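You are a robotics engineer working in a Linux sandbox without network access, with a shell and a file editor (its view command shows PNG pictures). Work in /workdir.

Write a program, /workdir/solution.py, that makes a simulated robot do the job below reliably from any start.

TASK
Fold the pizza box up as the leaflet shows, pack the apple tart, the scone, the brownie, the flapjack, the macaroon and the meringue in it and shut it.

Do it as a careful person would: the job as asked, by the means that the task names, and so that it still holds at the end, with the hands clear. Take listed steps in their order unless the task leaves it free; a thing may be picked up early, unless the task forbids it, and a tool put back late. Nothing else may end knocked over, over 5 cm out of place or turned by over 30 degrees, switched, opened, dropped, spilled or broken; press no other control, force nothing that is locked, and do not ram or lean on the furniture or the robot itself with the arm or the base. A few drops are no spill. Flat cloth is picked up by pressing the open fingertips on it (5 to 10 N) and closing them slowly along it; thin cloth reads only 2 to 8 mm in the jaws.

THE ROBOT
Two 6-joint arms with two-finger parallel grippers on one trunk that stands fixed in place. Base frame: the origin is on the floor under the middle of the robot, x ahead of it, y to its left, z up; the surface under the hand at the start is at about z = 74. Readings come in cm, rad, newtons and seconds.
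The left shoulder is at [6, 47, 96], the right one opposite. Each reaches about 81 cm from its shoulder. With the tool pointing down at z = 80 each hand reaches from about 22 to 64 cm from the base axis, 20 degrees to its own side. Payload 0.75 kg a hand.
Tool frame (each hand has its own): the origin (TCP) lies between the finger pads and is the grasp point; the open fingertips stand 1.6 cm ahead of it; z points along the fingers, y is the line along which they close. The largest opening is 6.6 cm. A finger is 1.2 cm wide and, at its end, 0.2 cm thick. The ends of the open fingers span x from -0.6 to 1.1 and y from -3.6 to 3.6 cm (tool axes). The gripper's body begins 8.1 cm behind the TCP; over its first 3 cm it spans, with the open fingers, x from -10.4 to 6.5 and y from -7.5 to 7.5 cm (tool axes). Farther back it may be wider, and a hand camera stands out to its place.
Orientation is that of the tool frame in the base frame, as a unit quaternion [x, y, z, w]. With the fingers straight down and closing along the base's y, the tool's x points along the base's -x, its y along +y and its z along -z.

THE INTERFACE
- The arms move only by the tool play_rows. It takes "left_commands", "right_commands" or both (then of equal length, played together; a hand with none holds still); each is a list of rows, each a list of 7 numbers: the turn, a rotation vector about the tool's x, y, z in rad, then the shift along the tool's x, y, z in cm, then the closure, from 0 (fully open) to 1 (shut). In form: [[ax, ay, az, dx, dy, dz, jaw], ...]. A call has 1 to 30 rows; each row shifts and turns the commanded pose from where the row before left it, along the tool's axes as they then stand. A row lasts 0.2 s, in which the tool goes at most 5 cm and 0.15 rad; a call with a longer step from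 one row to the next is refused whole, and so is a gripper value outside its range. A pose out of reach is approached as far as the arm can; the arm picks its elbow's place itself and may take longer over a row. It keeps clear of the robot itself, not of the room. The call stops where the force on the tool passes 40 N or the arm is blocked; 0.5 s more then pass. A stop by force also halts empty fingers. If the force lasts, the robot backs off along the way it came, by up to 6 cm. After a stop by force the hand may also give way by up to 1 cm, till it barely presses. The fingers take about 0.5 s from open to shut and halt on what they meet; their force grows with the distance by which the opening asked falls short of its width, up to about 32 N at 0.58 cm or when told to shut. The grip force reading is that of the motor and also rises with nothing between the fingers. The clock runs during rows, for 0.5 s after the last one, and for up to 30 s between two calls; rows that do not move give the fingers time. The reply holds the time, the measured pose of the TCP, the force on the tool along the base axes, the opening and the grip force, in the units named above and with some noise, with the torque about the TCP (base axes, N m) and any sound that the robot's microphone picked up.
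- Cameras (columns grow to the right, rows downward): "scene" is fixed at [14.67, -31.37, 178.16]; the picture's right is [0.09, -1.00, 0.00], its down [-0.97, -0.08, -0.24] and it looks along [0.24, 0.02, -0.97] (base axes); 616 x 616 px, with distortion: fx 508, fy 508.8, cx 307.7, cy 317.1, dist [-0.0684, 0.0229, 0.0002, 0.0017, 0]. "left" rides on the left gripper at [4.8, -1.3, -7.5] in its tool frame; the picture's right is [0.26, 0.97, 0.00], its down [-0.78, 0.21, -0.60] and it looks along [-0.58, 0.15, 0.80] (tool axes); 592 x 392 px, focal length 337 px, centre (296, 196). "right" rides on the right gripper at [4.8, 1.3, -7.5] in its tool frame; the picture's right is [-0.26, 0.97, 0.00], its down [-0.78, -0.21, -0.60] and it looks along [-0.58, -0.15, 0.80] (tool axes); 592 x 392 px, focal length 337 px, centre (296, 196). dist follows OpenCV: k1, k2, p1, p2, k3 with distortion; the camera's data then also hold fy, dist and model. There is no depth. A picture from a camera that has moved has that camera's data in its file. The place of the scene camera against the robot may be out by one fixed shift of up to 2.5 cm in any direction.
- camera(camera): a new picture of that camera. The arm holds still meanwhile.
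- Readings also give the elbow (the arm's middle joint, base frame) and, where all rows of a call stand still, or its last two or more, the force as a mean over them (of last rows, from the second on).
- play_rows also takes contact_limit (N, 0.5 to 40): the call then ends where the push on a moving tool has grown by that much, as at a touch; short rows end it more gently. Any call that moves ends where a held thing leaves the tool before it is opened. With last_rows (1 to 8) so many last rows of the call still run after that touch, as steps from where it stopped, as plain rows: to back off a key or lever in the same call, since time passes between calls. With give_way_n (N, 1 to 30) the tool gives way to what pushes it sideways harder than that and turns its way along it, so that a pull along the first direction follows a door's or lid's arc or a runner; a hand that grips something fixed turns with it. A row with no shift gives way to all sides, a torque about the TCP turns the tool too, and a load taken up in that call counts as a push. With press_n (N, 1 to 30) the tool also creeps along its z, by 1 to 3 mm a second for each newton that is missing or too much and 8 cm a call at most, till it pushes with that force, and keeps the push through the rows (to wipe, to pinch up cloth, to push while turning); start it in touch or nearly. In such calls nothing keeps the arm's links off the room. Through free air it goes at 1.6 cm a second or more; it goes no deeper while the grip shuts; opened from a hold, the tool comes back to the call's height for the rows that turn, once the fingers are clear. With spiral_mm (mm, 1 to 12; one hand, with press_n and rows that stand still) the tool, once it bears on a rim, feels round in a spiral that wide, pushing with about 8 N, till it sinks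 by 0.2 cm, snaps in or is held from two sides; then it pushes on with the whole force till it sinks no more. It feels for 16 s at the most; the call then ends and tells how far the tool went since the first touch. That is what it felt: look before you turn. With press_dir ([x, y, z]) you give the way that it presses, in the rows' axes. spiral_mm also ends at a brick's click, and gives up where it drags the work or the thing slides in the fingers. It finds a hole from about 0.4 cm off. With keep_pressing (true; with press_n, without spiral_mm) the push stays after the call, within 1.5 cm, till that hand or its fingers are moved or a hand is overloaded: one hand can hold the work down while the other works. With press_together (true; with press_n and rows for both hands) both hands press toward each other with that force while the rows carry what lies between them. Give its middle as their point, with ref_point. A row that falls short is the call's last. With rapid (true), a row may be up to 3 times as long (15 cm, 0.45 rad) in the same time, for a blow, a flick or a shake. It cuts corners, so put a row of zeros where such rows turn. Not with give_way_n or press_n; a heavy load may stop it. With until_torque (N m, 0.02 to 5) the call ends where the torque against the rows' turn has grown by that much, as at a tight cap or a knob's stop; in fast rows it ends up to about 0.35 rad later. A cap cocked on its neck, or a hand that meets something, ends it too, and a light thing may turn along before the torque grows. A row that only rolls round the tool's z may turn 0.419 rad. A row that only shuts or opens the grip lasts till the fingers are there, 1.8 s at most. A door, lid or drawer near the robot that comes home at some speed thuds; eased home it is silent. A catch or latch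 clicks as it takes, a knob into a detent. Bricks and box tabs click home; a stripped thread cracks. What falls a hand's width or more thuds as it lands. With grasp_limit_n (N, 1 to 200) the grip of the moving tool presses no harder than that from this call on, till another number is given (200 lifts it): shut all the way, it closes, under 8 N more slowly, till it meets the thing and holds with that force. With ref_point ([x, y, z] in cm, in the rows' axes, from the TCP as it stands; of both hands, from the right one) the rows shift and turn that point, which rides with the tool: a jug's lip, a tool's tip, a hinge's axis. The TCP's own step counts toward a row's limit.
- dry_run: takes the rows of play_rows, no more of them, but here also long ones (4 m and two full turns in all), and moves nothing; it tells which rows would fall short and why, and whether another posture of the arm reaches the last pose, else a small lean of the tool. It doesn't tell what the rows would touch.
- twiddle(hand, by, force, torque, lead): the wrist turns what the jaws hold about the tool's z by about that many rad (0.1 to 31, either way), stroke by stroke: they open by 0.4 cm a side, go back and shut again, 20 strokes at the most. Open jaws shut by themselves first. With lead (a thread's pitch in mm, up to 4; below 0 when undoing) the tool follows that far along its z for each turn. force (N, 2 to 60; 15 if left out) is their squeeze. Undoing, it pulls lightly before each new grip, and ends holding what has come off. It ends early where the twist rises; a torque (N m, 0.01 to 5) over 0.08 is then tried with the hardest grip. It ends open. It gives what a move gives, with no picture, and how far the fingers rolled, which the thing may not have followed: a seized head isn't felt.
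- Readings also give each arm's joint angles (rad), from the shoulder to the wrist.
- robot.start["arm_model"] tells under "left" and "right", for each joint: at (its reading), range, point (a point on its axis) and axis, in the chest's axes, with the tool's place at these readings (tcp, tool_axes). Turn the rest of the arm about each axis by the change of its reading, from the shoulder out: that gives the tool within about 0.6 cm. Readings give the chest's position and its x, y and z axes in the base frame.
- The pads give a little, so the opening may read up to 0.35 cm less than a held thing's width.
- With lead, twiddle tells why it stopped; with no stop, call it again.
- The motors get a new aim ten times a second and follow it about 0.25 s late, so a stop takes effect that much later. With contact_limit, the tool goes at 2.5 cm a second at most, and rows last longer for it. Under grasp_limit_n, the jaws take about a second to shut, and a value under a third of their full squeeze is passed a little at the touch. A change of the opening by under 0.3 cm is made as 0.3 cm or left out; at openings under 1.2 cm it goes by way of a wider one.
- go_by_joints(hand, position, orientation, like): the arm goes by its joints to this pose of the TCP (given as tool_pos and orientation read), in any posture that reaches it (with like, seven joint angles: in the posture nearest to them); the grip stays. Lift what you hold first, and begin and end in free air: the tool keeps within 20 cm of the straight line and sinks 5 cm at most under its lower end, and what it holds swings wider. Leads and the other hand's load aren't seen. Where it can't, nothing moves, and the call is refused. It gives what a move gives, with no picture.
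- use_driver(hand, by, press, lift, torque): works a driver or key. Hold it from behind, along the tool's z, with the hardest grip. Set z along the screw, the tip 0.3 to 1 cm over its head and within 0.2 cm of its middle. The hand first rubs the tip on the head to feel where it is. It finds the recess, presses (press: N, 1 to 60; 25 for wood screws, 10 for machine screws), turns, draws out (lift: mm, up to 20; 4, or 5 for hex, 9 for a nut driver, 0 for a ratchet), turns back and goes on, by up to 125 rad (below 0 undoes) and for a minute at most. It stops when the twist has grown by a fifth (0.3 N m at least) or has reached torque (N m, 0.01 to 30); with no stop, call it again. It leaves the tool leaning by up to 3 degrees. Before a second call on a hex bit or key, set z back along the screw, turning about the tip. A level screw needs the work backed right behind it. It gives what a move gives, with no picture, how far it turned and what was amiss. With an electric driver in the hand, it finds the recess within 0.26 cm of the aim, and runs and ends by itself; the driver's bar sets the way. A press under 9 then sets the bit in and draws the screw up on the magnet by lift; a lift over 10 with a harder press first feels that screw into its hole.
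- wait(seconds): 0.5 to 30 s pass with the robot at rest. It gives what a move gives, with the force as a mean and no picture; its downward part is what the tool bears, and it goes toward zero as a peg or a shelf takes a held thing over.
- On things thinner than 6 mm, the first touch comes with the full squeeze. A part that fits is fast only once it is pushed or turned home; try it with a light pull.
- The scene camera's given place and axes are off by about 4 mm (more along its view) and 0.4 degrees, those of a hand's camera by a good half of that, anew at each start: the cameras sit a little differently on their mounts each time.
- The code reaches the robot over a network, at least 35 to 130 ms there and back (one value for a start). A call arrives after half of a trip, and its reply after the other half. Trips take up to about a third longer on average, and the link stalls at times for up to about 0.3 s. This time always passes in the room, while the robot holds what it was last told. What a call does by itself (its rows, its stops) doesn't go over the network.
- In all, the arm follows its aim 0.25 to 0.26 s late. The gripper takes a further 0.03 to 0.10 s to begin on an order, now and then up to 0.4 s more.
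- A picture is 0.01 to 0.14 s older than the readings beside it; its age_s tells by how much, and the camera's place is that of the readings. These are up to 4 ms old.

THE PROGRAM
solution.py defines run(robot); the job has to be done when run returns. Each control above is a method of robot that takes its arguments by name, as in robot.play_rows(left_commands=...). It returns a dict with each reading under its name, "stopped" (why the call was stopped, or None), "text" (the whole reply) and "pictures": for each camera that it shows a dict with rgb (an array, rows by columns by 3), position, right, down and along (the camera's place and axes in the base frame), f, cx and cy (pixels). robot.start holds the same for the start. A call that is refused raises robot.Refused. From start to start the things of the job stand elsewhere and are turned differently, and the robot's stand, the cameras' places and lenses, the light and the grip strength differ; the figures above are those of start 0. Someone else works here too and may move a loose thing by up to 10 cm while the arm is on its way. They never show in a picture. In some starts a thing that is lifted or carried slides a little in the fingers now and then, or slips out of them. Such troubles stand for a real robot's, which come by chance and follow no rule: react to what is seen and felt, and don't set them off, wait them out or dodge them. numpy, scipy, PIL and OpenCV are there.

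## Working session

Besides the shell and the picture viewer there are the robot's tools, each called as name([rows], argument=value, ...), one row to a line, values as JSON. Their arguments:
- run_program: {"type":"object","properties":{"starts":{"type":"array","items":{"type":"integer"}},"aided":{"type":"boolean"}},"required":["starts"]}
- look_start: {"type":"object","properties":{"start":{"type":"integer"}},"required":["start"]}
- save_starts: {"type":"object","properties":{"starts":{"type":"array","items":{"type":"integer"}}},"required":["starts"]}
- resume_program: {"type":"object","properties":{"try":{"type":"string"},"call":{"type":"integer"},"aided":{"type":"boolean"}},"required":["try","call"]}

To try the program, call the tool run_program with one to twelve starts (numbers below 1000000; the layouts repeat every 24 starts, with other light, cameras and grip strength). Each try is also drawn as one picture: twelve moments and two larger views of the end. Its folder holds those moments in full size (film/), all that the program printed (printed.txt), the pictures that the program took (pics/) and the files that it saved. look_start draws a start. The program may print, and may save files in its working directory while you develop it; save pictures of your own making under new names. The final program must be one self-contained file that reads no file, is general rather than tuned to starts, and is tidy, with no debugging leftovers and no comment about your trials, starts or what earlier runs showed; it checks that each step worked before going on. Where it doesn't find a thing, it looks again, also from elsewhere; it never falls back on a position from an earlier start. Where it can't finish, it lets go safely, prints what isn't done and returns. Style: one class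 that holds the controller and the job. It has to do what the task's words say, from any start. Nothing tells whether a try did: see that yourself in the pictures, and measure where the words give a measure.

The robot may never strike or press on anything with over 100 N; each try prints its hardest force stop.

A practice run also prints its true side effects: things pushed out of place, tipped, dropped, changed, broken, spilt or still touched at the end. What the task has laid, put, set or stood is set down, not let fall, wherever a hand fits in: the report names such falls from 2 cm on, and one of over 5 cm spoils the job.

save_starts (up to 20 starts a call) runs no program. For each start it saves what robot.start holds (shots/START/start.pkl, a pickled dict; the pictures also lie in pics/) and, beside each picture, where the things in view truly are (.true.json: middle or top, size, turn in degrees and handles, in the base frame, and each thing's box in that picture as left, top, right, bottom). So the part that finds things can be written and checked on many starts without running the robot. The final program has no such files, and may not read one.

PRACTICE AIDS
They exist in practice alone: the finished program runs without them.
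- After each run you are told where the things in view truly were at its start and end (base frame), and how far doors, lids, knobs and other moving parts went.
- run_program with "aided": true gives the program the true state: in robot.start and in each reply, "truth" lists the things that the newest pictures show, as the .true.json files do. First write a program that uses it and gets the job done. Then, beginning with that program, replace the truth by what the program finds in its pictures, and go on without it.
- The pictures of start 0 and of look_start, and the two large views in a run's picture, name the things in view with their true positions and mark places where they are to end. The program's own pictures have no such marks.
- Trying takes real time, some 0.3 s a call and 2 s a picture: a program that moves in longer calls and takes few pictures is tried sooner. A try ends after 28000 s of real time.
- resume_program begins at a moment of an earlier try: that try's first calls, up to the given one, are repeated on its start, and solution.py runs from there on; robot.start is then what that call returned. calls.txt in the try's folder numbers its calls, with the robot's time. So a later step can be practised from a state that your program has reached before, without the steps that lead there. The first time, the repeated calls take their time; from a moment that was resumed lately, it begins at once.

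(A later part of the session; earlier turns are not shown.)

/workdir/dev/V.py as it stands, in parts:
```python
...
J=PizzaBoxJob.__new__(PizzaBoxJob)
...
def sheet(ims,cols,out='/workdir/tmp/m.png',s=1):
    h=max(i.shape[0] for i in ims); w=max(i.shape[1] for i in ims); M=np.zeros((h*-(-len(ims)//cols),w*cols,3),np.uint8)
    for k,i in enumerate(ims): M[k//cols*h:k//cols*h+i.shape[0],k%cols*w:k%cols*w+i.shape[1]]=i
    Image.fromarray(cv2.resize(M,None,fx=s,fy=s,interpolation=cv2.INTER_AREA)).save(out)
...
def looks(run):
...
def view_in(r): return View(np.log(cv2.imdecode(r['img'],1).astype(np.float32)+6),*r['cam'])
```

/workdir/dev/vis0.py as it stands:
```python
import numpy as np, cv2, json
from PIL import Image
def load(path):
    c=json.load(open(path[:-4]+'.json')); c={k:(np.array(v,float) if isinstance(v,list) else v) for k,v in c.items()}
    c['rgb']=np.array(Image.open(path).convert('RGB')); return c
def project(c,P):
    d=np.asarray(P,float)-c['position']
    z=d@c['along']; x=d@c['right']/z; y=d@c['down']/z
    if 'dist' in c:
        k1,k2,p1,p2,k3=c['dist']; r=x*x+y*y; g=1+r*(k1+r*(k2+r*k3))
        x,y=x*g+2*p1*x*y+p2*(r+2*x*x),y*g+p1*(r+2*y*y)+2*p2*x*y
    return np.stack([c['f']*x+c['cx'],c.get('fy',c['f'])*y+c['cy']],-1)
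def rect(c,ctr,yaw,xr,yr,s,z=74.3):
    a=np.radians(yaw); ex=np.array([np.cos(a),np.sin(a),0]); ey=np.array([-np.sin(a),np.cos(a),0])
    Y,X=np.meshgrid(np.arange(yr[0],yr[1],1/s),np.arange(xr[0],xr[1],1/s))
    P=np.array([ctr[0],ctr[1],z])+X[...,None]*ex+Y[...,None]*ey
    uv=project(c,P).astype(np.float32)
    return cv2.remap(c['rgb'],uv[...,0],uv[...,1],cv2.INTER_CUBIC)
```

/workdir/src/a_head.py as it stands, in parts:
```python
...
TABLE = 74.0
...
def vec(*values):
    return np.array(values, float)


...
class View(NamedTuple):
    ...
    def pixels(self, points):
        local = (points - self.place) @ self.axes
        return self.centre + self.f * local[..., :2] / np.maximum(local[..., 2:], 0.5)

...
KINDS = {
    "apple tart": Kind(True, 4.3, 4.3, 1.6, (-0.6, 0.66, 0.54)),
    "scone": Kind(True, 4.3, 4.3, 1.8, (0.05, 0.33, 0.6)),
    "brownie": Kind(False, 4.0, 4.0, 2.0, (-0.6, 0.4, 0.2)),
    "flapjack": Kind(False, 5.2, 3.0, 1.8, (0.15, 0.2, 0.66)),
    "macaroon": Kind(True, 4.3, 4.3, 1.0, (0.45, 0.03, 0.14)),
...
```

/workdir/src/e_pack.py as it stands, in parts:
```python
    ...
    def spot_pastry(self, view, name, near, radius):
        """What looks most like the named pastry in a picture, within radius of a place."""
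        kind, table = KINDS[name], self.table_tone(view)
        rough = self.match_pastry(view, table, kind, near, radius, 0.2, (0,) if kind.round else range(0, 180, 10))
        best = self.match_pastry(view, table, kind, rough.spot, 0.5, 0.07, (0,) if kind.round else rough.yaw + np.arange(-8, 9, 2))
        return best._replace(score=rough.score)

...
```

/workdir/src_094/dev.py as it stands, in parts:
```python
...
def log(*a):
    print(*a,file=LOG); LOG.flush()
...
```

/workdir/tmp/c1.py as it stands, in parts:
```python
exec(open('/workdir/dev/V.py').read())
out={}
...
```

View /workdir/tmp/m.png

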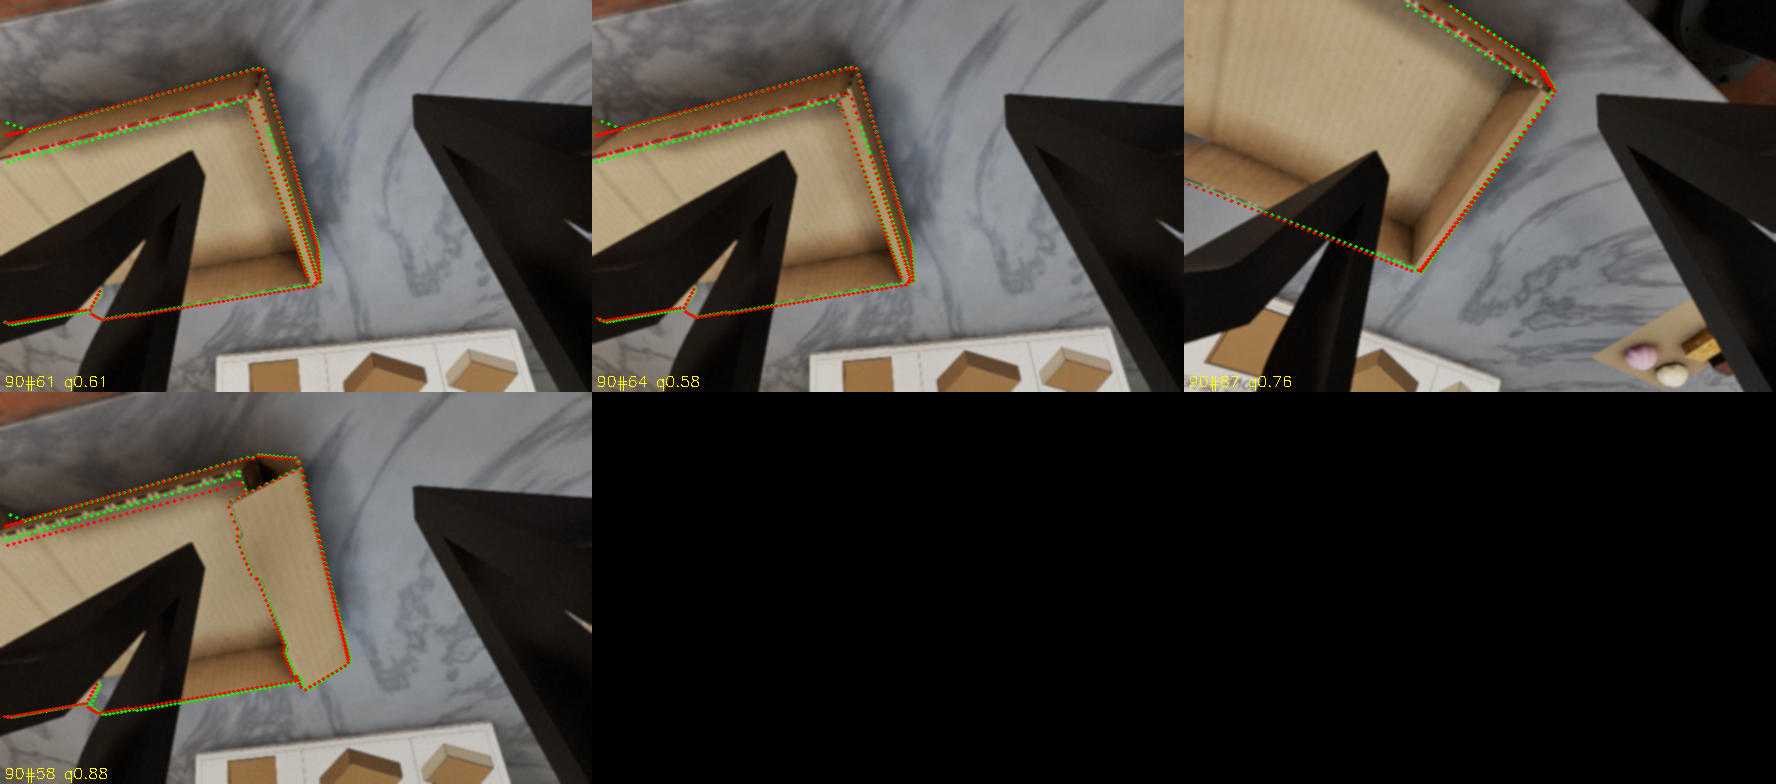

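```bash
cd /workdir; for s in 73 76 79 81 84 85 86 87 88 89 91; do echo == $s; grep -E ' (pinch:|rocked|lower:|bear |open:)|click' runs/095_start$s/log.txt | sed -E 's/box [-0-9.,]+//; s/(Rs|Ls|Rbe|Lbe|Rfe|Lfe)=-?[0-9]+//g; s/ +/ /g' | cut -c1-140; done
```

```text
== 73
618 pinch: op 0.94/22 F[3 0 0] M[-0.2 0. -0. ] [6.1 0.8 2.7][6.1 -0.1 2.9] z74.3 t1 Fw=90 Wt=69 Iw=111 
619 rocked: op 0.84/23 F[-1 0 -1] M[0.1 -0.1 0. ] [6.1 0.8 2.7][6.1 -0.1 2.7] z74.4 t1 Fw=90 Wt=68 Iw=112 
620 bear 10: op 0.94/9 F[0 0 1] M[-0.2 0. 0. ] [6.1 0.8 2.8][6.1 -0.1 2.9] z74.4 t1 Fw=90 Wt=74 Iw=106 
621 bear 18: op 0.94/9 F[1 0 2] M[-0.1 0. -0. ] [6.1 0.8 2.5][6.1 -0.1 2.6] z74.2 t1 Fw=90 Wt=75 Iw=106 
622 bear 25: op 1.01/6 F[3 1 9] M[-0.1 0.2 -0. ] [6.2 0.8 1.9][6.2 -0.2 2. ] Fw=90 Wt=76 Iw=105 
623 bear 30: op 1.01/6 F[2 1 8] M[-0.1 0.2 -0. ] [6.3 0.8 1.3][6.3 -0.2 1.4] Fw=90 Wt=76 Iw=105 
 [624] !! heard: click, click
624 bear 30: op 0.98/7 F[1 0 12] M[-0.1 -0.6 -0.1] [6.5 0.8 0.8][6.4 -0.2 0.9] Fw=90 Wt=80 Iw=101 
625 open: op 6.61/0 F[-4 -1 10] M[0. -1.4 -0.2] [6.5 3.6 0.4][6.4 -2.9 1.2] Fw=90 Wt=80 Iw=99 
== 76
527 pinch: op 1.54/23 F[1 0 1] M[-0.6 -0.4 0.1] [6.3 1.4 2.8][6.2 -0.2 3. ] Fw=90 Wt=74 Iw=94 
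528 rocked: op 0.83/24 F[1 0 0] M[0.1 -0. 0. ] [6.3 0.8 2.8][6.3 -0.1 2.8] Fw=90 Wt=67 Iw=113 
529 bear 10: op 0.96/11 F[0 0 2] M[-0.2 0. -0.1] [6.2 0.8 2.8][6.2 -0.2 2.9] Fw=90 Wt=74 Iw=106 
530 bear 18: op 0.99/8 F[2 0 10] M[-0.1 -0. -0.1] [6.3 0.8 2.7][6.3 -0.2 2.8] Fw=90 Wt=77 Iw=104 
531 bear 25: op 0.99/8 F[2 0 12] M[-0.1 0.2 0. ] [6.4 0.8 2.3][6.4 -0.2 2.4] Fw=90 Wt=78 Iw=103 
532 bear 30: op 0.99/7 F[1 1 12] M[-0.1 0.2 -0. ] [6.4 0.8 1.8][6.4 -0.2 1.9] Fw=90 Wt=78 Iw=102 
533 bear 30: op 0.99/7 F[4 1 12] M[-0.1 0.2 -0. ] [6.5 0.8 1.3][6.5 -0.2 1.4] Fw=90 Wt=79 Iw=102 
 [534] !! heard: click, click
534 bear 30: op 0.94/6 F[-5 0 21] M[0.2 -1.8 -0.4] [6.6 0.8 1. ][6.5 -0.2 1.1] Fw=90 Wt=80 Iw=100 
535 open: op 6.58/0 F[2 -1 9] M[0.2 -1.4 -0.1] [6.6 3.7 0.8][6.5 -2.8 1.2] Fw=90 Wt=81 Iw=98 
== 79
557 pinch: op 1.65/20 F[3 0 0] M[-0.6 0.2 0.1] [6.5 1.4 2.4][6.4 -0.2 2.6] Fw=90 Wt=74 Iw=94 
558 rocked: op 0.84/24 F[-1 0 -1] M[0. -0.1 0.1] [6.5 0.7 2.6][6.4 -0.2 2.6] Fw=90 Wt=69 Iw=111 
559 bear 10: op 0.94/10 F[2 0 1] M[-0.2 0.1 0. ] [6.5 0.7 2.5][6.4 -0.3 2.6] Fw=90 Wt=76 Iw=104 
560 bear 18: op 0.98/10 F[0 0 10] M[-0.1 0.1 -0. ] [6.5 0.7 2.4][6.4 -0.3 2.5] Fw=90 Wt=76 Iw=104 
 [561] !! heard: click, click
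561 bear 25: op 1.01/7 F[3 1 12] M[-0.1 0.1 0. ] [6.6 0.7 1.9][6.6 -0.3 2.1] Fw=90 Wt=80 Iw=101 
562 open: op 6.61/0 F[0 0 0] M[-0. 0.1 0. ] [6.7 3.6 1.4][6.6 -3. 2.1] Fw=90 Wt=79 Iw=100 
== 81
567 open: op 6.59/0 F[-2 0 -1] M[0. -0. 0.] [6.4 3.5 5.6][6.2 -2.8 3.8] Fw=56 Wt=50 Iw=54 
622 pinch: op 0.94/20 F[4 1 0] M[-0.2 0.2 0. ] [6.4 0.7 2.4][6.3 -0.2 2.5] z74.3 t1 Fw=90 Wt=69 Iw=111 
623 rocked: op 0.83/22 F[-1 0 0] M[0.1 0.1 0. ] [6.4 0.7 2.6][6.3 -0.1 2.6] z74.4 t1 Fw=90 Wt=65 Iw=115 
624 bear 10: op 0.94/10 F[3 1 0] M[-0.2 0. 0. ] [6.4 0.7 2.4][6.4 -0.2 2.5] Fw=90 Wt=72 Iw=108 
625 bear 18: op 0.96/10 F[-1 0 4] M[-0.2 -0.1 -0. ] [6.4 0.7 2.2][6.3 -0.2 2.3] Fw=90 Wt=72 Iw=108 
626 bear 25: op 0.98/9 F[5 2 14] M[-0.1 0.2 -0. ] [6.4 0.7 2. ][6.4 -0.2 2.1] Fw=90 Wt=77 Iw=104 
627 bear 30: op 0.99/7 F[2 1 13] M[-0.1 0.2 0. ] [6.5 0.8 1.3][6.5 -0.2 1.5] Fw=90 Wt=77 Iw=103 
 [628] !! heard: click, click
628 bear 30: op 0.98/7 F[-1 0 17] M[0. -1.5 -0.4] [6.5 0.7 0.9][6.5 -0.2 1. ] Fw=90 Wt=80 Iw=101 
629 open: op 6.58/0 F[-3 -1 12] M[0. -1.7 -0.1] [6.6 3.6 0.6][6.5 -2.9 1.4] Fw=90 Wt=80 Iw=99 
== 84
593 pinch: op 0.92/22 F[2 0 0] M[-0.4 0.1 0.1] [6.2 0.7 2.8][6.1 -0.2 2.9] z74.3 t1 Fw=90 Iw=117 Wt=63 
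594 rocked: op 0.82/23 F[0 0 0] M[0.1 -0. -0. ] [6.1 0.6 2.7][6.1 -0.2 2.8] Fw=90 Iw=119 Wt=60 
595 bear 10: op 0.92/9 F[1 1 1] M[-0.2 0.1 -0. ] [6.1 0.7 2.7][6.1 -0.2 2.8] Fw=90 Iw=119 Wt=61 
596 bear 18: op 0.94/9 F[2 0 6] M[-0.1 0.1 -0.1] [6.2 0.7 2.6][6.1 -0.3 2.7] Fw=90 Iw=119 Wt=61 
597 bear 25: op 0.94/10 F[2 1 12] M[-0.1 0.2 -0. ] [6.2 0.7 2.3][6.1 -0.2 2.4] Fw=90 Iw=119 Wt=61 
598 bear 30: op 0.99/6 F[2 1 9] M[-0.1 0.1 0. ] [6.4 0.7 1.5][6.3 -0.3 1.6] Fw=90 Iw=119 Wt=61 
599 bear 30: op 0.99/6 F[0 0 13] M[-0. -0.7 -0.2] [6.5 0.7 1. ][6.4 -0.3 1.1] Fw=90 Iw=118 Wt=61 
600 bear 30: op 0.94/6 F[-4 0 21] M[0.1 -2.4 -0.4] [6.4 0.7 0.8][6.4 -0.2 0.9] Fw=90 Iw=106 Wt=74 
 [601] !! heard: click, click
601 bear 30: op 0.97/7 F[4 -1 23] M[-0. -1.6 -0.2] [6.4 0.7 0.7][6.4 -0.3 0.8] Fw=90 Iw=101 Wt=80 
602 open: op 6.59/0 F[-3 -1 14] M[0. -1.9 -0.2] [6.5 3.5 0.4][6.4 -3. 1.2] Fw=90 Iw=99 Wt=80 
== 85
582 pinch: op 1.29/19 F[-1 1 1] M[-0.3 0.1 -0. ] [6.2 1. 2.6][6.1 -0.3 2.8] Fw=91 Wt=46 Iw=126 
583 rocked: op 0.87/24 F[0 0 0] M[0.1 -0.1 0.1] [6.1 0.6 2.6][6.1 -0.3 2.6] Fw=91 Wt=54 Iw=124 
584 bear 10: op 0.99/8 F[0 0 3] M[-0.1 0.1 0. ] [6.1 0.7 2.5][6.1 -0.3 2.6] Fw=90 Wt=58 Iw=121 
585 bear 18: op 0.96/8 F[3 0 10] M[-0.1 0.1 0. ] [6.2 0.6 2.3][6.1 -0.3 2.4] Fw=90 Wt=59 Iw=120 
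586 bear 25: op 0.96/7 F[1 1 10] M[-0.1 0.1 -0. ] [6.3 0.6 1.9][6.3 -0.3 2.1] Fw=90 Wt=60 Iw=120 
587 bear 30: op 0.99/8 F[2 1 10] M[-0.1 0.1 -0. ] [6.4 0.6 1.5][6.3 -0.4 1.6] Fw=90 Wt=60 Iw=119 
588 bear 30: op 0.99/8 F[-4 -1 20] M[0.2 -1.5 -0.3] [6.3 0.6 1.3][6.3 -0.3 1.4] Fw=90 Wt=61 Iw=119 
589 bear 30: op 0.96/7 F[-3 -1 25] M[0.6 -2.7 -0.3] [6.3 0.6 1.2][6.3 -0.3 1.2] Fw=90 Wt=73 Iw=107 
590 bear 30: op 0.99/8 F[5 0 24] M[0.1 -1.6 -0.1] [6.3 0.6 1.1][6.3 -0.4 1.2] Fw=90 Wt=74 Iw=106 
 [591] !! heard: click, click
591 open: op 6.60/0 F[0 -1 10] M[0.2 -1.1 -0.1] [6.4 3.4 0.7][6.2 -3.1 1.6] Fw=90 Wt=81 Iw=98 
== 86
636 pinch: op 0.93/25 F[1 0 3] M[-0.3 0.2 -0. ] [6.2 0.6 2.8][6.2 -0.3 2.9] z74.2 t1 Fw=90 Wt=69 Iw=111 
637 rocked: op 0.82/25 F[-2 0 0] M[0.1 -0.1 0. ] [6.2 0.6 2.7][6.2 -0.2 2.7] Fw=90 Wt=66 Iw=114 
638 bear 10: op 0.97/10 F[0 0 6] M[-0.2 0.1 0. ] [6.3 0.7 2.5][6.2 -0.3 2.7] Fw=90 Wt=74 Iw=106 
639 bear 18: op 0.97/9 F[2 1 11] M[-0.1 0.2 -0. ] [6.3 0.7 2.3][6.3 -0.3 2.5] Fw=90 Wt=76 Iw=104 
640 bear 25: op 0.97/9 F[2 0 11] M[-0.1 0.2 -0. ] [6.3 0.7 2. ][6.3 -0.3 2.1] Fw=90 Wt=76 Iw=104 
641 bear 30: op 0.97/9 F[3 1 10] M[-0.2 0. 0. ] [6.5 0.7 1.5][6.5 -0.3 1.6] Fw=90 Wt=77 Iw=104 
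 [642] !! heard: click, click
642 bear 30: op 0.97/9 F[-1 -1 16] M[-0.1 -0.8 -0.1] [6.5 0.7 1.1][6.5 -0.3 1.2] Fw=90 Wt=80 Iw=101 
643 open: op 6.55/0 F[-3 -1 11] M[0.1 -1.7 -0.1] [6.5 3.5 0.7][6.4 -3. 1.5] Fw=90 Wt=80 Iw=99 
== 87
514 pinch: op 1.49/18 F[2 0 1] M[-0.4 0.2 -0. ] [6.4 1.3 2.3][6.3 -0.2 2.5] Fw=90 Wt=71 Iw=100 
515 rocked: op 0.84/24 F[-1 0 -2] M[0.1 -0. 0. ] [6.3 0.7 2.4][6.3 -0.1 2.4] Fw=90 Wt=67 Iw=113 
516 bear 10: op 0.96/10 F[2 0 1] M[-0.2 0.1 -0. ] [6.4 0.8 2.3][6.4 -0.2 2.4] Fw=90 Wt=74 Iw=106 
517 bear 18: op 0.98/10 F[0 0 13] M[-0.2 -0.1 -0.1] [6.4 0.7 2.2][6.4 -0.2 2.3] Fw=90 Wt=75 Iw=105 
 [518] !! heard: click, click
518 bear 25: op 0.98/11 F[2 1 16] M[-0.2 0.2 0. ] [6.3 0.7 2.1][6.3 -0.2 2.2] Fw=90 Wt=80 Iw=101 
519 open: op 6.55/0 F[-1 0 0] M[0. 0.1 0.1] [6.5 3.6 1.3][6.4 -2.9 2.1] Fw=90 Wt=79 Iw=100 
== 88
625 pinch: op 1.48/19 F[-2 0 2] M[-0.5 -0.2 0. ] [6.4 1.4 2.8][6.4 -0.1 3. ] z74.4 t1 Fw=90 Wt=72 Iw=98 
626 rocked: op 0.82/24 F[-3 -1 0] M[0.1 -0.1 -0. ] [6.4 0.9 2.8][6.4 0.1 2.8] z74.3 t1 Fw=90 Wt=69 Iw=111 
627 bear 10: op 0.97/11 F[1 1 2] M[-0.2 -0. 0. ] [6.4 0.9 2.5][6.4 -0.1 2.6] Fw=90 Wt=75 Iw=105 
 [628] !! heard: click, click
628 bear 18: op 1.00/7 F[2 0 10] M[-0.1 0.1 -0. ] [6.5 0.9 2.2][6.5 -0.1 2.3] Fw=90 Wt=80 Iw=101 
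629 open: op 6.58/0 F[-1 0 0] M[-0. 0. 0.] [6.7 3.7 1.6][6.6 -2.8 2.4] Fw=90 Wt=79 Iw=100 
== 89
583 pinch: op 1.79/19 F[2 0 2] M[-0.4 -0.1 0.1] [6.2 1.6 2.7][6.2 -0.1 2.9] z74.4 t1 Fw=90 Wt=79 Iw=86 
584 rocked: op 0.84/20 F[-2 0 1] M[0.1 -0.1 0. ] [6.2 0.7 2.7][6.2 -0.1 2.7] z74.3 t0 Fw=90 Wt=70 Iw=110 
585 bear 10: op 0.99/8 F[1 0 2] M[-0.1 0. -0. ] [6.3 0.8 2.4][6.2 -0.2 2.6] Fw=90 Wt=78 Iw=103 
 [586] !! heard: click, click
586 bear 18: op 0.99/9 F[2 0 10] M[-0.1 -0.1 -0. ] [6.2 0.7 2.2][6.2 -0.3 2.3] Fw=90 Wt=80 Iw=101 
587 open: op 6.57/0 F[-2 0 1] M[0. -0.1 0. ] [6.5 3.5 1.7][6.3 -3. 2.5] Fw=90 Wt=79 Iw=100 
== 91
573 pinch: op 0.93/20 F[2 0 0] M[-0.2 0.1 -0. ] [6.5 0.6 2.7][6.4 -0.3 2.8] z74.4 t1 Fw=90 Wt=70 Iw=110 
574 rocked: op 0.83/23 F[-1 0 0] M[0.1 0. -0.1] [6.5 0.5 2.8][6.4 -0.3 2.8] z74.5 t1 Fw=90 Wt=65 Iw=115 
575 bear 10: op 0.96/10 F[1 0 0] M[-0.1 0. 0. ] [6.5 0.6 2.7][6.5 -0.3 2.8] z74.4 t1 Fw=90 Wt=72 Iw=108 
576 bear 18: op 0.96/10 F[1 1 2] M[-0.1 0. 0. ] [6.5 0.6 2.5][6.5 -0.4 2.6] z74.3 t1 Fw=90 Wt=73 Iw=107 
577 bear 25: op 0.99/9 F[2 0 12] M[-0.1 0.2 0. ] [6.5 0.6 2.2][6.5 -0.4 2.4] Fw=90 Wt=76 Iw=104 
 [578] !! heard: click, click
578 bear 30: op 0.99/8 F[3 2 13] M[-0.1 0.2 -0. ] [6.6 0.6 1.8][6.6 -0.4 1.9] Fw=90 Wt=80 Iw=101 
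579 open: op 6.59/0 F[-2 0 1] M[0. 0.1 0. ] [6.8 3.4 1.1][6.6 -3.2 1.9] Fw=90 Wt=79 Iw=100 
```

```bash
cd /workdir; python3 - <<'E'
exec(open('/workdir/dev/V.py').read())
R=[r for r in looks('095_start73') if r.get('kind')=='pastry'][:7]
ims=[]
for r in R:
    v=view_in(r); im=np.clip(np.exp(v.colours)-6,0,255).astype(np.uint8)
    for n,t in r['things'].items():
        if n in KINDS: cv2.circle(im,tuple(v.pixels(t['centre']).astype(int).tolist()),2,(0,255,0),-1)
    cv2.putText(im,r['id']+r['camera'],(4,im.shape[0]-6),0,0.5,(255,255,0),1); ims.append(im)
    J2=J; 
    p=J.spot_pastry(v,'apple tart',vec(46,-22,TABLE),42); q=J.spot_pastry(v,'apple tart',vec(*r['things']['apple tart']['centre'][:2],TABLE),1)
    print(r['id'],r['camera'],p.spot,p.score,q.spot,q.score,r['things']['apple tart']['centre'])
sheet(ims[:6],3)
E
```

```text
095_start73#108 scene [40.2  -3.13 74.  ] 0.36534744021623755 [26.2  -5.54 74.  ] 4.460031294125253e-09 [25.64 -5.38 74.9 ]
095_start73#109 right [43.26 -0.54 74.  ] 0.2537230272000993 [24.08 -6.94 74.  ] 0.0 [25.64 -5.38 74.9 ]
095_start73#110 right [41.07 -0.87 74.  ] 0.47140306526697157 [25.77 -5.38 74.  ] 0.3066971734748573 [25.64 -5.38 74.9 ]
095_start73#111 right [43.33 -1.93 74.  ] 0.368300018024383 [24.08 -6.94 74.  ] 0.0 [25.64 -5.38 74.9 ]
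095_start73#112 right [41.06 -1.2  74.  ] 0.44879475284001913 [25.5  -5.78 74.  ] 0.35029735955769115 [25.64 -5.38 74.9 ]
095_start73#113 right [ 50.67 -33.52  74.  ] 0.3323902975742146 [24.08 -6.94 74.  ] 0.0 [25.64 -5.38 74.9 ]
095_start73#114 right [ 49.47 -51.06  74.  ] 0.32782846977025926 [24.08 -6.94 74.  ] 0.0 [25.64 -5.38 74.9 ]
```

View /workdir/tmp/m.png

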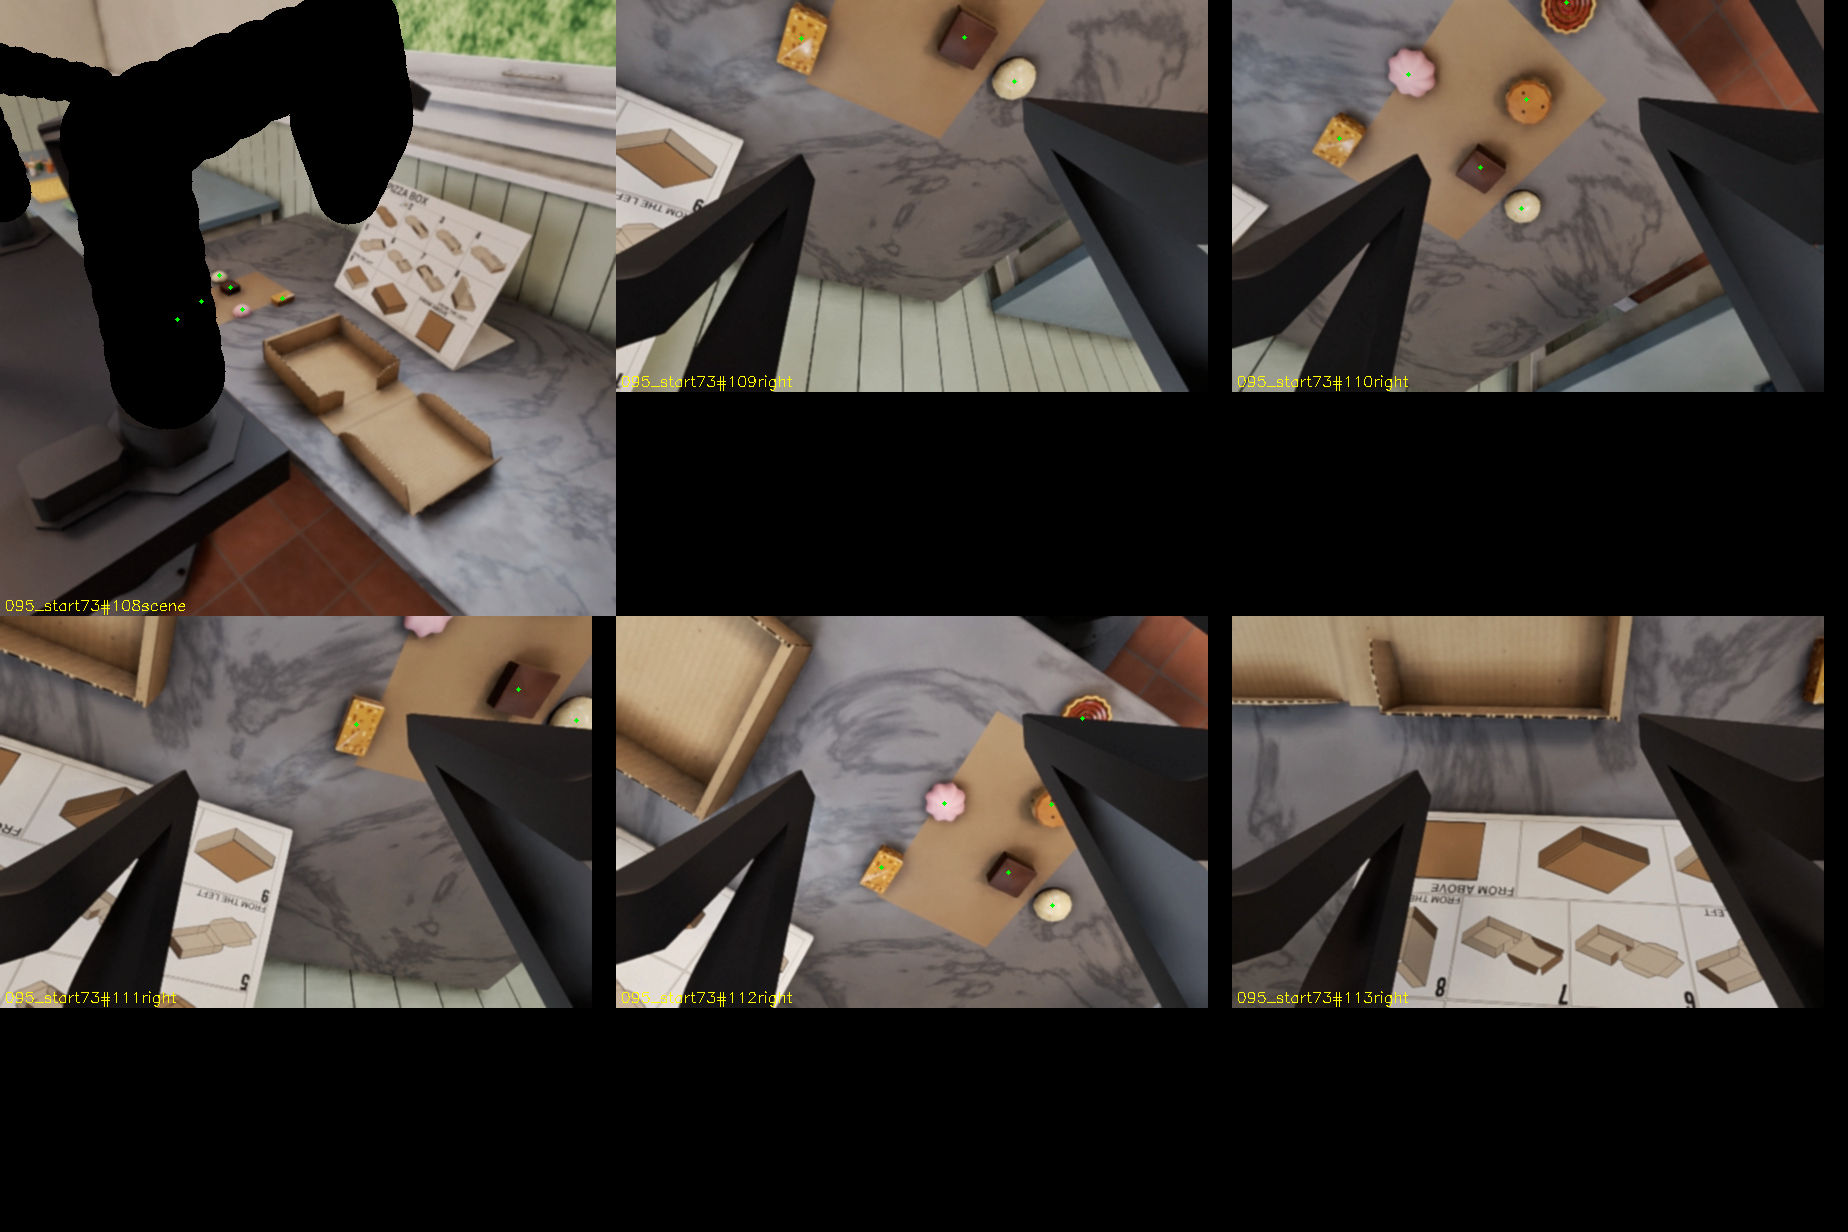

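```bash
cd /workdir; python3 - <<'E'
import glob,re
for f in sorted(glob.glob('runs/09[2345]*/log.txt')):
    L=open(f).read().split('\n'); out=[]
    for l in L:
        if l.startswith('-- roll_in'): out.append('R')
        if re.search(r' (rocked|bear \d+|open):',l) and 'Fw=9' in l:
            A=dict(re.findall(r'(\w+)=(-?\d+)',l)); out.append(f"{A.get('Wt')}({A.get('Rs','')},{A.get('Ls','')})")
        if 'click' in l: out.append('*'*l.count('click'))
    if out: print(f.split('/')[1],' '.join(out)[:200])
E
```

```text
093_start60 R 68(92,91) 75(92,91) 76(92,91) 78(92,91) 78(92,91) ** 80(92,91) 81(92,91)
093_start61 R 69(90,92) 76(90,92) 77(90,92) 78(90,92) 78(90,92) 78(90,92) ** 83(90,92)
093_start62 R 69(90,90) 77(90,90) ** 79(90,90) 79(90,90)
093_start63 R R R R R 60(91,91) 61(91,91) 61(91,91) 61(91,91) 61(91,91) 67(91,91) 76(91,91) ** 80(91,91) 80(91,91)
093_start64 R R R 69(90,90) 77(90,90) 77(90,90) ** 80(90,90) 79(90,90)
093_start65 R 58(89,89) 60(89,89) 60(89,89) 60(89,89) 60(89,89) 62(89,89) 69(89,89) ** 80(89,89) 81(89,89)
093_start66 R 69(91,90) 77(91,90) 78(91,90) 78(91,90) 78(91,90) 78(91,90) ** 80(91,90) 81(91,90)
093_start67 R 68(92,90) 74(92,90) 78(92,90) 78(92,90) ** 80(92,90) 80(92,90)
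093_start68 R 70(90,90) 77(90,90) 77(90,90) ** 80(90,90) 79(90,90)
093_start69 R R R R R R R R R R
093_start70 R 69(90,92) 76(90,92) 77(90,92) ** 80(90,92) 79(90,92)
093_start71 R 65(91,92) 72(91,92) 73(91,92) 76(91,92) 76(91,92) 78(91,92) ** 80(91,92) 84(91,92)
094_start72 R 60(89,89) 61(89,89) 61(89,89) 61(89,89) 61(89,89) 65(89,89) 71(89,89) ** 80(89,89) 80(89,89)
094_start73 R 79(91,92) 76(91,92) 76(91,92) 76(91,92) R R R R R R R R R R
094_start74 R 70(90,90) 77(90,90) 77(90,90) ** 80(90,90) 79(90,90)
094_start75 R 70(90,90) 77(90,90) ** 80(90,90) 79(90,90)
094_start76 R 70(91,90) 77(91,90) 78(91,90) ** 80(91,90) 79(91,90)
094_start77 R 65(92,92) 72(92,92) 72(92,92) 77(92,92) 77(92,92) 78(92,92) 78(92,92) 78(92,92) 78(92,92) **
094_start78 R 67(92,92) 74(92,92) 77(92,92) 78(92,92) 78(92,92) ** 80(92,92) 81(92,92)
094_start80 R 59(91,91) 60(91,91) 61(91,91) 61(91,91) 61(91,91) 61(91,91) 64(91,91) 72(91,91) ** 81(91,91)
094_start81 R R R R 64(92,92) 72(92,92) 73(92,92) ** 79(92,92) 79(92,92)
094_start82 R 58(92,88) 60(92,88) 60(92,88) 60(92,88) 60(92,88) 61(92,88) 67(92,88) 68(92,88) R 60(90,92) 60(91,92) 61(91,92) 61(91,92) 61(91,92) 61(91,92) 69(91,92) ** 80(91,92) 80(91,92)
094_start83 R 69(89,90) 76(89,90) 76(89,90) 78(89,90) 78(89,90) 79(89,90) ** 82(89,90)
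095_start73 R 68(90,90) 74(90,90) 75(90,90) 76(90,90) 76(90,90) ** 80(90,90) 80(90,90)
095_start76 R 67(90,90) 74(90,90) 77(90,90) 78(90,90) 78(90,90) 79(90,90) ** 80(90,90) 81(90,90)
095_start79 R 69(91,91) 76(91,91) 76(91,91) ** 80(91,91) 79(91,91)
095_start81 R R 65(92,91) 72(92,91) 72(92,91) 77(92,91) 77(92,91) ** 80(92,91) 80(92,91)
095_start84 R 60(90,90) 61(90,90) 61(90,90) 61(90,90) 61(90,90) 61(90,90) 74(90,90) ** 80(90,90) 80(90,90)
095_start85 R 54(90,90) 58(90,90) 59(90,90) 60(90,90) 60(90,90) 61(90,90) 73(90,90) 74(90,90) ** 81(90,90)
095_start86 R 66(92,92) 74(92,92) 76(92,92) 76(92,92) 77(92,92) ** 80(92,92) 80(92,92)
095_start87 R 67(89,89) 74(89,89) 75(89,89) ** 80(89,89) 79(89,89)
095_start88 R 69(92,92) 75(92,92) ** 80(92,92) 79(92,92)
095_start89 R 70(90,90) 78(90,90) ** 80(90,90) 79(90,90)
095_start90 R 63(92,92) 67(92,92) 68(92,92) 69(92,92) 69(92,92) 70(92,92) 70(92,92) 70(92,92) 70(92,92) R
095_start91 R 65(92,92) 72(92,92) 73(92,92) 76(92,92) ** 80(92,92) 79(92,92)
```

```bash
cd /workdir; python3 - <<'E'
import glob,re
for f in sorted(glob.glob('runs/09[345]*/log.txt')):
    L=open(f).read().split('\n'); out=[]; A={}; seq={'Rs':[],'Ls':[]}
    for l in L:
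        if 'mark fold_sides' in l: break
        if 'LOOK' in l and 'MISSED' not in l:
            for k,a,b in re.findall(r'(Rs|Ls)=(-?\d+)/(-?\d+)',l):
                if int(b)>60: seq[k].append(f'{a}/{b}')
    for l in L:
        if l.startswith('-- roll_in'): out.append('R')
        if re.search(r' (bear \d+):',l) and 'Fw=9' in l:
            A=dict(re.findall(r'(\w+)=(-?\d+)',l)); out.append(f"{A.get('Wt')}"); s=(A.get('Rs'),A.get('Ls'))
        if 'click' in l: out.append('*'*l.count('click'))
    print(f.split('/')[1],seq['Rs'],seq['Ls'],s,' '.join(out)[:70])
E
grep -n -B1 -A12 'mark fold_sides' runs/095_start90/log.txt | cut -c1-180 | head -20; sed -n '/-- swing_ear/,/mark fold_ears/p' runs/095_start90/log.txt | cut -c1-200 | head -50
```

```text
093_start60 ['102/68', '98/92'] ['70/70', '88/88', '95/94', '95/94'] ('92', '91') R 75 76 78 78 ** 80
093_start61 ['64/65', '100/86', '100/95', '100/96'] ['69/69', '93/93'] ('90', '92') R 76 77 78 78 78 ** 83
093_start62 ['68/68', '83/82', '100/93', '100/93'] ['72/72', '89/89', '91/92'] ('90', '90') R 77 ** 79
093_start63 ['67/68', '98/93'] ['69/68', '88/88', '95/94', '96/94'] ('91', '91') R R R R R 61 61 61 61 67 76 ** 80
093_start64 ['69/68', '100/86', '93/93', '99/92'] ['71/69', '88/88', '100/94'] ('90', '90') R R R 77 77 ** 80
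093_start65 ['69/68', '102/82', '99/89', '99/89'] ['71/71', '86/86', '89/89'] ('89', '89') R 60 60 60 60 62 69 ** 80
093_start66 ['67/67', '98/91', '99/92'] ['73/72', '88/87', '95/95'] ('91', '90') R 77 78 78 78 78 ** 80
093_start67 ['69/69', '99/87', '100/96', '99/96'] ['70/69', '88/87', '94/93'] ('92', '90') R 74 78 78 ** 80
093_start68 ['66/66', '100/92'] ['69/70', '88/88', '95/94', '94/94'] ('90', '90') R 77 77 ** 80
093_start69 ['66/66', '87/88', '99/92', '99/92'] ['75/74', '90/89'] ('90', '90') R R R R R R R R R R
093_start70 ['67/68', '103/84', '100/95', '100/95'] ['70/72', '95/93'] ('90', '92') R 76 77 ** 80
093_start71 ['66/67', '98/92'] ['72/71', '90/89', '96/95', '96/95'] ('91', '92') R 72 73 76 76 78 ** 80
094_start72 ['68/68', '91/92'] ['71/70', '88/88', '94/94'] ('89', '89') R 61 61 61 61 65 71 ** 80
094_start73 ['66/65', '88/88', '95/95'] ['69/70', '87/87', '93/93'] ('91', '92') R 79 76 76 76 R R R R R R R R R R
094_start74 ['65/66', '85/86', '94/94'] ['61/61', '72/72', '89/88', '94/94'] ('90', '90') R 77 77 ** 80
094_start75 ['68/68', '92/92'] ['69/69', '93/93'] ('90', '90') R 77 ** 80
094_start76 ['68/68', '84/85', '90/90'] ['73/70', '95/94'] ('91', '90') R 77 78 ** 80
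094_start77 ['65/65', '91/91'] ['71/70', '94/93'] ('92', '92') R 72 72 77 77 78 78 78 **
094_start78 ['70/70', '93/93'] ['61/62', '73/72', '94/93'] ('92', '92') R 74 77 78 78 ** 80
094_start79 [] [] ('92', '92') 
094_start80 ['65/65', '88/88', '95/95'] ['71/71', '88/88', '95/95'] ('91', '91') R 60 61 61 61 61 64 72 **
094_start81 ['66/66', '86/86', '94/94'] ['62/62', '86/86', '94/94'] ('92', '92') R R R R 72 73 ** 79
094_start82 ['67/67', '86/87', '95/95'] ['70/70', '87/87', '93/93'] ('91', '92') R 60 60 60 60 61 67 68 R 60 61 61 61 61 69 ** 80
094_start83 ['68/68', '87/88', '92/92'] ['73/72', '89/89'] ('89', '90') R 76 76 78 78 79 ** 82
095_start73 ['67/66', '92/91'] ['69/69', '82/82', '90/90'] ('90', '90') R 74 75 76 76 ** 80
095_start76 ['63/64', '92/92'] ['72/70', '95/94'] ('90', '90') R 74 77 78 78 79 ** 80
095_start79 ['69/68', '93/92'] ['59/62', '72/73', '91/92'] ('91', '91') R 76 76 ** 80
095_start81 ['67/66', '86/86', '95/94'] ['68/67', '87/86', '94/93'] ('92', '91') R R 72 72 77 77 ** 80
095_start84 ['67/66', '93/91'] ['69/70', '86/87', '93/94'] ('90', '90') R 61 61 61 61 61 74 ** 80
095_start85 ['66/66', '83/84', '94/94'] ['62/62', '86/85', '94/93'] ('90', '90') R 58 59 60 60 61 73 74 **
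095_start86 ['67/67', '82/82', '92/92'] ['71/71', '87/87', '94/93'] ('92', '92') R 74 76 76 77 ** 80
095_start87 ['67/66', '91/92'] ['69/70', '88/88', '94/94'] ('89', '89') R 74 75 ** 80
095_start88 ['66/65', '86/86', '93/93'] ['70/69', '88/87', '94/93'] ('92', '92') R 75 ** 80
095_start89 ['68/67', '88/88', '93/93'] ['71/70', '94/93'] ('90', '90') R 78 ** 80
095_start90 ['62/62', '85/85', '94/95'] ['70/69', '89/88', '95/93'] ('92', '92') R 67 68 69 69 70 70 70 R
095_start91 ['68/68', '87/87', '93/92'] ['70/70', '86/86', '93/92'] ('92', '92') R 72 73 76 ** 80
163-290 LOOK30 q 0.66 err [ 0.04 -0.06] -0.4 Ls=95/93 
164:== mark fold_sides at call 291, t=444.1
165-292 SCENE31 a0 q 0.94 n 242 err [-0.07  0.01] -0.4 Fw=0 Lid=0 
166-295 LOOK32 q 0.84 err [-0.01  0.12] -0.4 Rfe=-43/-42 Rs=94/94 
167--- swing_ear right front ear 156 t=449
168-297 astride: op 2.99/0 F[1 0 1] M[-0.1 0.1 -0. ] [2. -4.5 2.9][4.2 -2.4 2.9] box 40.5,-44.3,181.5 Rs=94 Rfe=-42 Ls=93 Rbe=-42 Lfe=-34
169-298 gripped: op 0.20/29 F[1 1 2] M[-0.4 0. 0. ] [2.9 -3.6 2.9][3.1 -3.5 2.9] box 40.5,-44.3,181.9 Rs=93 Rfe=-44 Ls=93 Rbe=-42 Lfe=-34
170-299 ear -43 0.08: op 0.20/30 F[1 2 6] M[-0.3 -0.1 -0. ] [2.9 -3.6 2.8][3.1 -3.5 2.8] box 40.4,-44.3,181.8 Rs=93 Rfe=-44 Ls=93 Rbe=-42 Lfe=-34
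171-300 ear 0 0.11: op 0.20/29 F[-3 -1 8] M[-0.2 -0. 0. ] [-0.2 -4.8 2.7][-0. -4.8 2.7] box 40.3,-44.5,182.1 Rs=91 Ls=93 Rbe=-42 Lfe=-34
172-301 ear 44 0.19: op 0.20/29 F[-2 -1 6] M[-0.1 0. 0.1] [-3.3 -3.5 2.6][-3.2 -3.6 2.6] box 40.2,-44.6,182.1 Rs=91 Rfe=43 Ls=93 Rbe=-42 Lfe=-34
173-302 ear 87 0.19: op 0.20/29 F[1 1 -3] M[0.1 -0.1 0. ] [-4.5 -0.3 3.3][-4.5 -0.5 3.3] box 40.2,-44.3,180.9 z74.4 t1 Rs=86 Rfe=85 Ls=93 Rbe=-42 Lfe=-34
174-303 ear 121 0.19: op 0.20/28 F[0 0 2] M[0.1 -0.1 0. ] [-4. 2.3 2.7][-4.1 2.2 2.7] box 39.6,-44.3,180.1 Rs=90 Rfe=120 Ls=93 Rbe=-42 Lfe=-34
175-304 ear 156 0.46: op 0.20/29 F[3 0 -2] M[-0.3 0.1 0.1] [-2.1 4.2 2.6][-2.2 4.1 2.6] box 39.6,-44.3,180.1 Rs=92 Rfe=154 Ls=93 Rbe=-42 Lfe=-34
176-305 ear 156 0.24: op 0.22/29 F[0 -1 18] M[0.1 0.5 0.1] [-2.2 4.2 2.5][-2.4 4.1 2.5] box 39.6,-44.3,180.1 Rs=94 Rfe=153 Ls=93 Rbe=-42 Lfe=-34
-- swing_ear right front ear 156 t=449
297 astride: op 2.99/0 F[1 0 1] M[-0.1 0.1 -0. ] [2. -4.5 2.9][4.2 -2.4 2.9] box 40.5,-44.3,181.5 Rs=94 Rfe=-42 Ls=93 Rbe=-42 Lfe=-34
298 gripped: op 0.20/29 F[1 1 2] M[-0.4 0. 0. ] [2.9 -3.6 2.9][3.1 -3.5 2.9] box 40.5,-44.3,181.9 Rs=93 Rfe=-44 Ls=93 Rbe=-42 Lfe=-34
299 ear -43 0.08: op 0.20/30 F[1 2 6] M[-0.3 -0.1 -0. ] [2.9 -3.6 2.8][3.1 -3.5 2.8] box 40.4,-44.3,181.8 Rs=93 Rfe=-44 Ls=93 Rbe=-42 Lfe=-34
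300 ear 0 0.11: op 0.20/29 F[-3 -1 8] M[-0.2 -0. 0. ] [-0.2 -4.8 2.7][-0. -4.8 2.7] box 40.3,-44.5,182.1 Rs=91 Ls=93 Rbe=-42 Lfe=-34
301 ear 44 0.19: op 0.20/29 F[-2 -1 6] M[-0.1 0. 0.1] [-3.3 -3.5 2.6][-3.2 -3.6 2.6] box 40.2,-44.6,182.1 Rs=91 Rfe=43 Ls=93 Rbe=-42 Lfe=-34
302 ear 87 0.19: op 0.20/29 F[1 1 -3] M[0.1 -0.1 0. ] [-4.5 -0.3 3.3][-4.5 -0.5 3.3] box 40.2,-44.3,180.9 z74.4 t1 Rs=86 Rfe=85 Ls=93 Rbe=-42 Lfe=-34
303 ear 121 0.19: op 0.20/28 F[0 0 2] M[0.1 -0.1 0. ] [-4. 2.3 2.7][-4.1 2.2 2.7] box 39.6,-44.3,180.1 Rs=90 Rfe=120 Ls=93 Rbe=-42 Lfe=-34
304 ear 156 0.46: op 0.20/29 F[3 0 -2] M[-0.3 0.1 0.1] [-2.1 4.2 2.6][-2.2 4.1 2.6] box 39.6,-44.3,180.1 Rs=92 Rfe=154 Ls=93 Rbe=-42 Lfe=-34
305 ear 156 0.24: op 0.22/29 F[0 -1 18] M[0.1 0.5 0.1] [-2.2 4.2 2.5][-2.4 4.1 2.5] box 39.6,-44.3,180.1 Rs=94 Rfe=153 Ls=93 Rbe=-42 Lfe=-34
306 ear 122 0.24: op 0.20/30 F[-2 0 2] M[0. 0.1 -0. ] [-4. 2.4 2.6][-4.1 2.2 2.6] box 39.5,-44.4,180.4 Rs=91 Rfe=121 Ls=93 Rbe=-42 Lfe=-34
307 ear 88 0.24: op 0.20/29 F[-3 0 1] M[-0. 0. -0.] [-4.6 -0.3 3.2][-4.6 -0.5 3.2] box 40.0,-44.5,179.7 z74.3 t1 Rs=88 Rfe=86 Ls=93 Rbe=-42 Lfe=-34
308 off: op 2.49/0 F[0 0 -3] M[0.1 -0. 0. ] [-4.7 0.8 6.7][-4.5 -1.7 6.7] box 40.1,-44.5,179.7 Rs=88 Rfe=85 Ls=93 Rbe=-42 Lfe=-34
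309 SCENE33 a0 q 0.92 n 196 err [-0.1   0.06] -0.4 Fw=0 Lid=0 
313 LOOK34 q 0.82 err [0.04 0.17] -0.5 Rfe=87/85 Rs=88/88 
314 SCENE35 a0 q 0.93 n 189 err [-0.13  0.05] -0.2 Fw=0 Lid=0 
318 LOOK36 q 0.79 err [ 0.03 -0.05] -0.4 Lfe=-35/-34 Ls=95/93 
-- swing_ear left front ear 156 t=495
320 astride: op 2.99/0 F[-1 0 1] M[-0. 0.1 -0. ] [-0.9 -4. 3. ][-3.3 -2.2 2.9] box 40.1,-44.5,179.7 Rs=88 Rfe=85 Ls=93 Lbe=-34 Lfe=-34
321 gripped: op 0.20/29 F[-1 0 2] M[-0.3 0. -0. ] [-2.1 -3.2 2.9][-2.3 -3. 2.9] box 40.0,-44.5,179.8 Rs=88 Rfe=85 Ls=92 Lbe=-34 Lfe=-36
322 ear -35 0.01: op 0.20/29 F[2 2 9] M[-0.3 0.1 0. ] [-2.1 -3.2 2.8][-2.3 -3.1 2.8] box 40.0,-44.5,179.8 Rs=88 Rfe=85 Ls=91 Lbe=-34 Lfe=-35
323 ear 6 0.16: op 0.20/29 F[6 2 3] M[-0.2 0. 0. ] [0.5 -3.8 2.8][0.3 -3.8 2.8] box 40.0,-44.5,180.0 Rs=88 Rfe=85 Ls=90 Lbe=-34 Lfe=7
324 ear 48 0.26: op 0.20/29 F[5 2 5] M[-0.1 -0.1 0. ] [2.9 -2.5 2.7][2.8 -2.7 2.7] box 40.0,-44.5,179.9 Rs=88 Rfe=85 Ls=90 Lbe=-34 Lfe=48
325 ear 89 0.26: op 0.20/30 F[3 1 -2] M[0. 0. -0.] [3.7 -0.1 3. ][3.7 -0.3 3. ] box 40.2,-44.8,181.3 Rs=88 Rfe=85 Ls=87 Lbe=-34 Lfe=87
326 ear 123 0.26: op 0.20/29 F[3 2 5] M[0. -0.1 0. ] [3.2 2. 2.8][3.3 1.8 2.8] box 40.2,-44.9,182.1 Rs=88 Rfe=85 Ls=90 Lbe=-34 Lfe=120
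327 ear 156 0.12: op 0.20/29 F[-8 -1 15] M[-0.3 -0.1 -0.3] [1.8 3.4 2.7][2. 3.3 2.7] box 40.2,-44.9,182.3 Rs=88 Rfe=85 Ls=90 Lbe=-34 Lfe=151
328 ear 156 0.16: op 0.20/29 F[-3 1 7] M[-0.3 -0.1 -0.2] [1.8 3.4 2.8][1.9 3.3 2.8] box 40.2,-44.9,182.3 Rs=88 Rfe=85 Ls=90 Lbe=-34 Lfe=151
329 ear 122 0.16: op 0.20/29 F[-1 1 2] M[0.1 -0.1 0. ] [3.3 2. 2.8][3.4 1.8 2.8] box 40.2,-44.9,182.3 Rs=88 Rfe=85 Ls=89 Lbe=-34 Lfe=120
330 ear 88 0.16: op 0.20/29 F[-3 -1 0] M[0. 0. 0.] [3.7 -0.2 3.2][3.7 -0.4 3.2] box 40.3,-45.0,182.1 z74.3 t0 Rs=88 Rfe=85 Ls=87 Lbe=-34 Lfe=85
331 off: op 2.49/0 F[2 0 -3] M[0. -0.1 -0. ] [3.9 1. 6.5][3.6 -1.5 6.5] box 40.3,-45.0,182.1 Rs=88 Rfe=85 Ls=87 Lbe=-34 Lfe=85
332 SCENE37 a0 q 0.93 n 186 err [-0.09  0.02] -0.4 Fw=0 Lid=0 
335 LOOK38 q 0.81 err [ 0.11 -0.09] -0.7 Lfe=89/85 Ls=88/87 
== mark fold_ears_front at call 336, t=529.5
```

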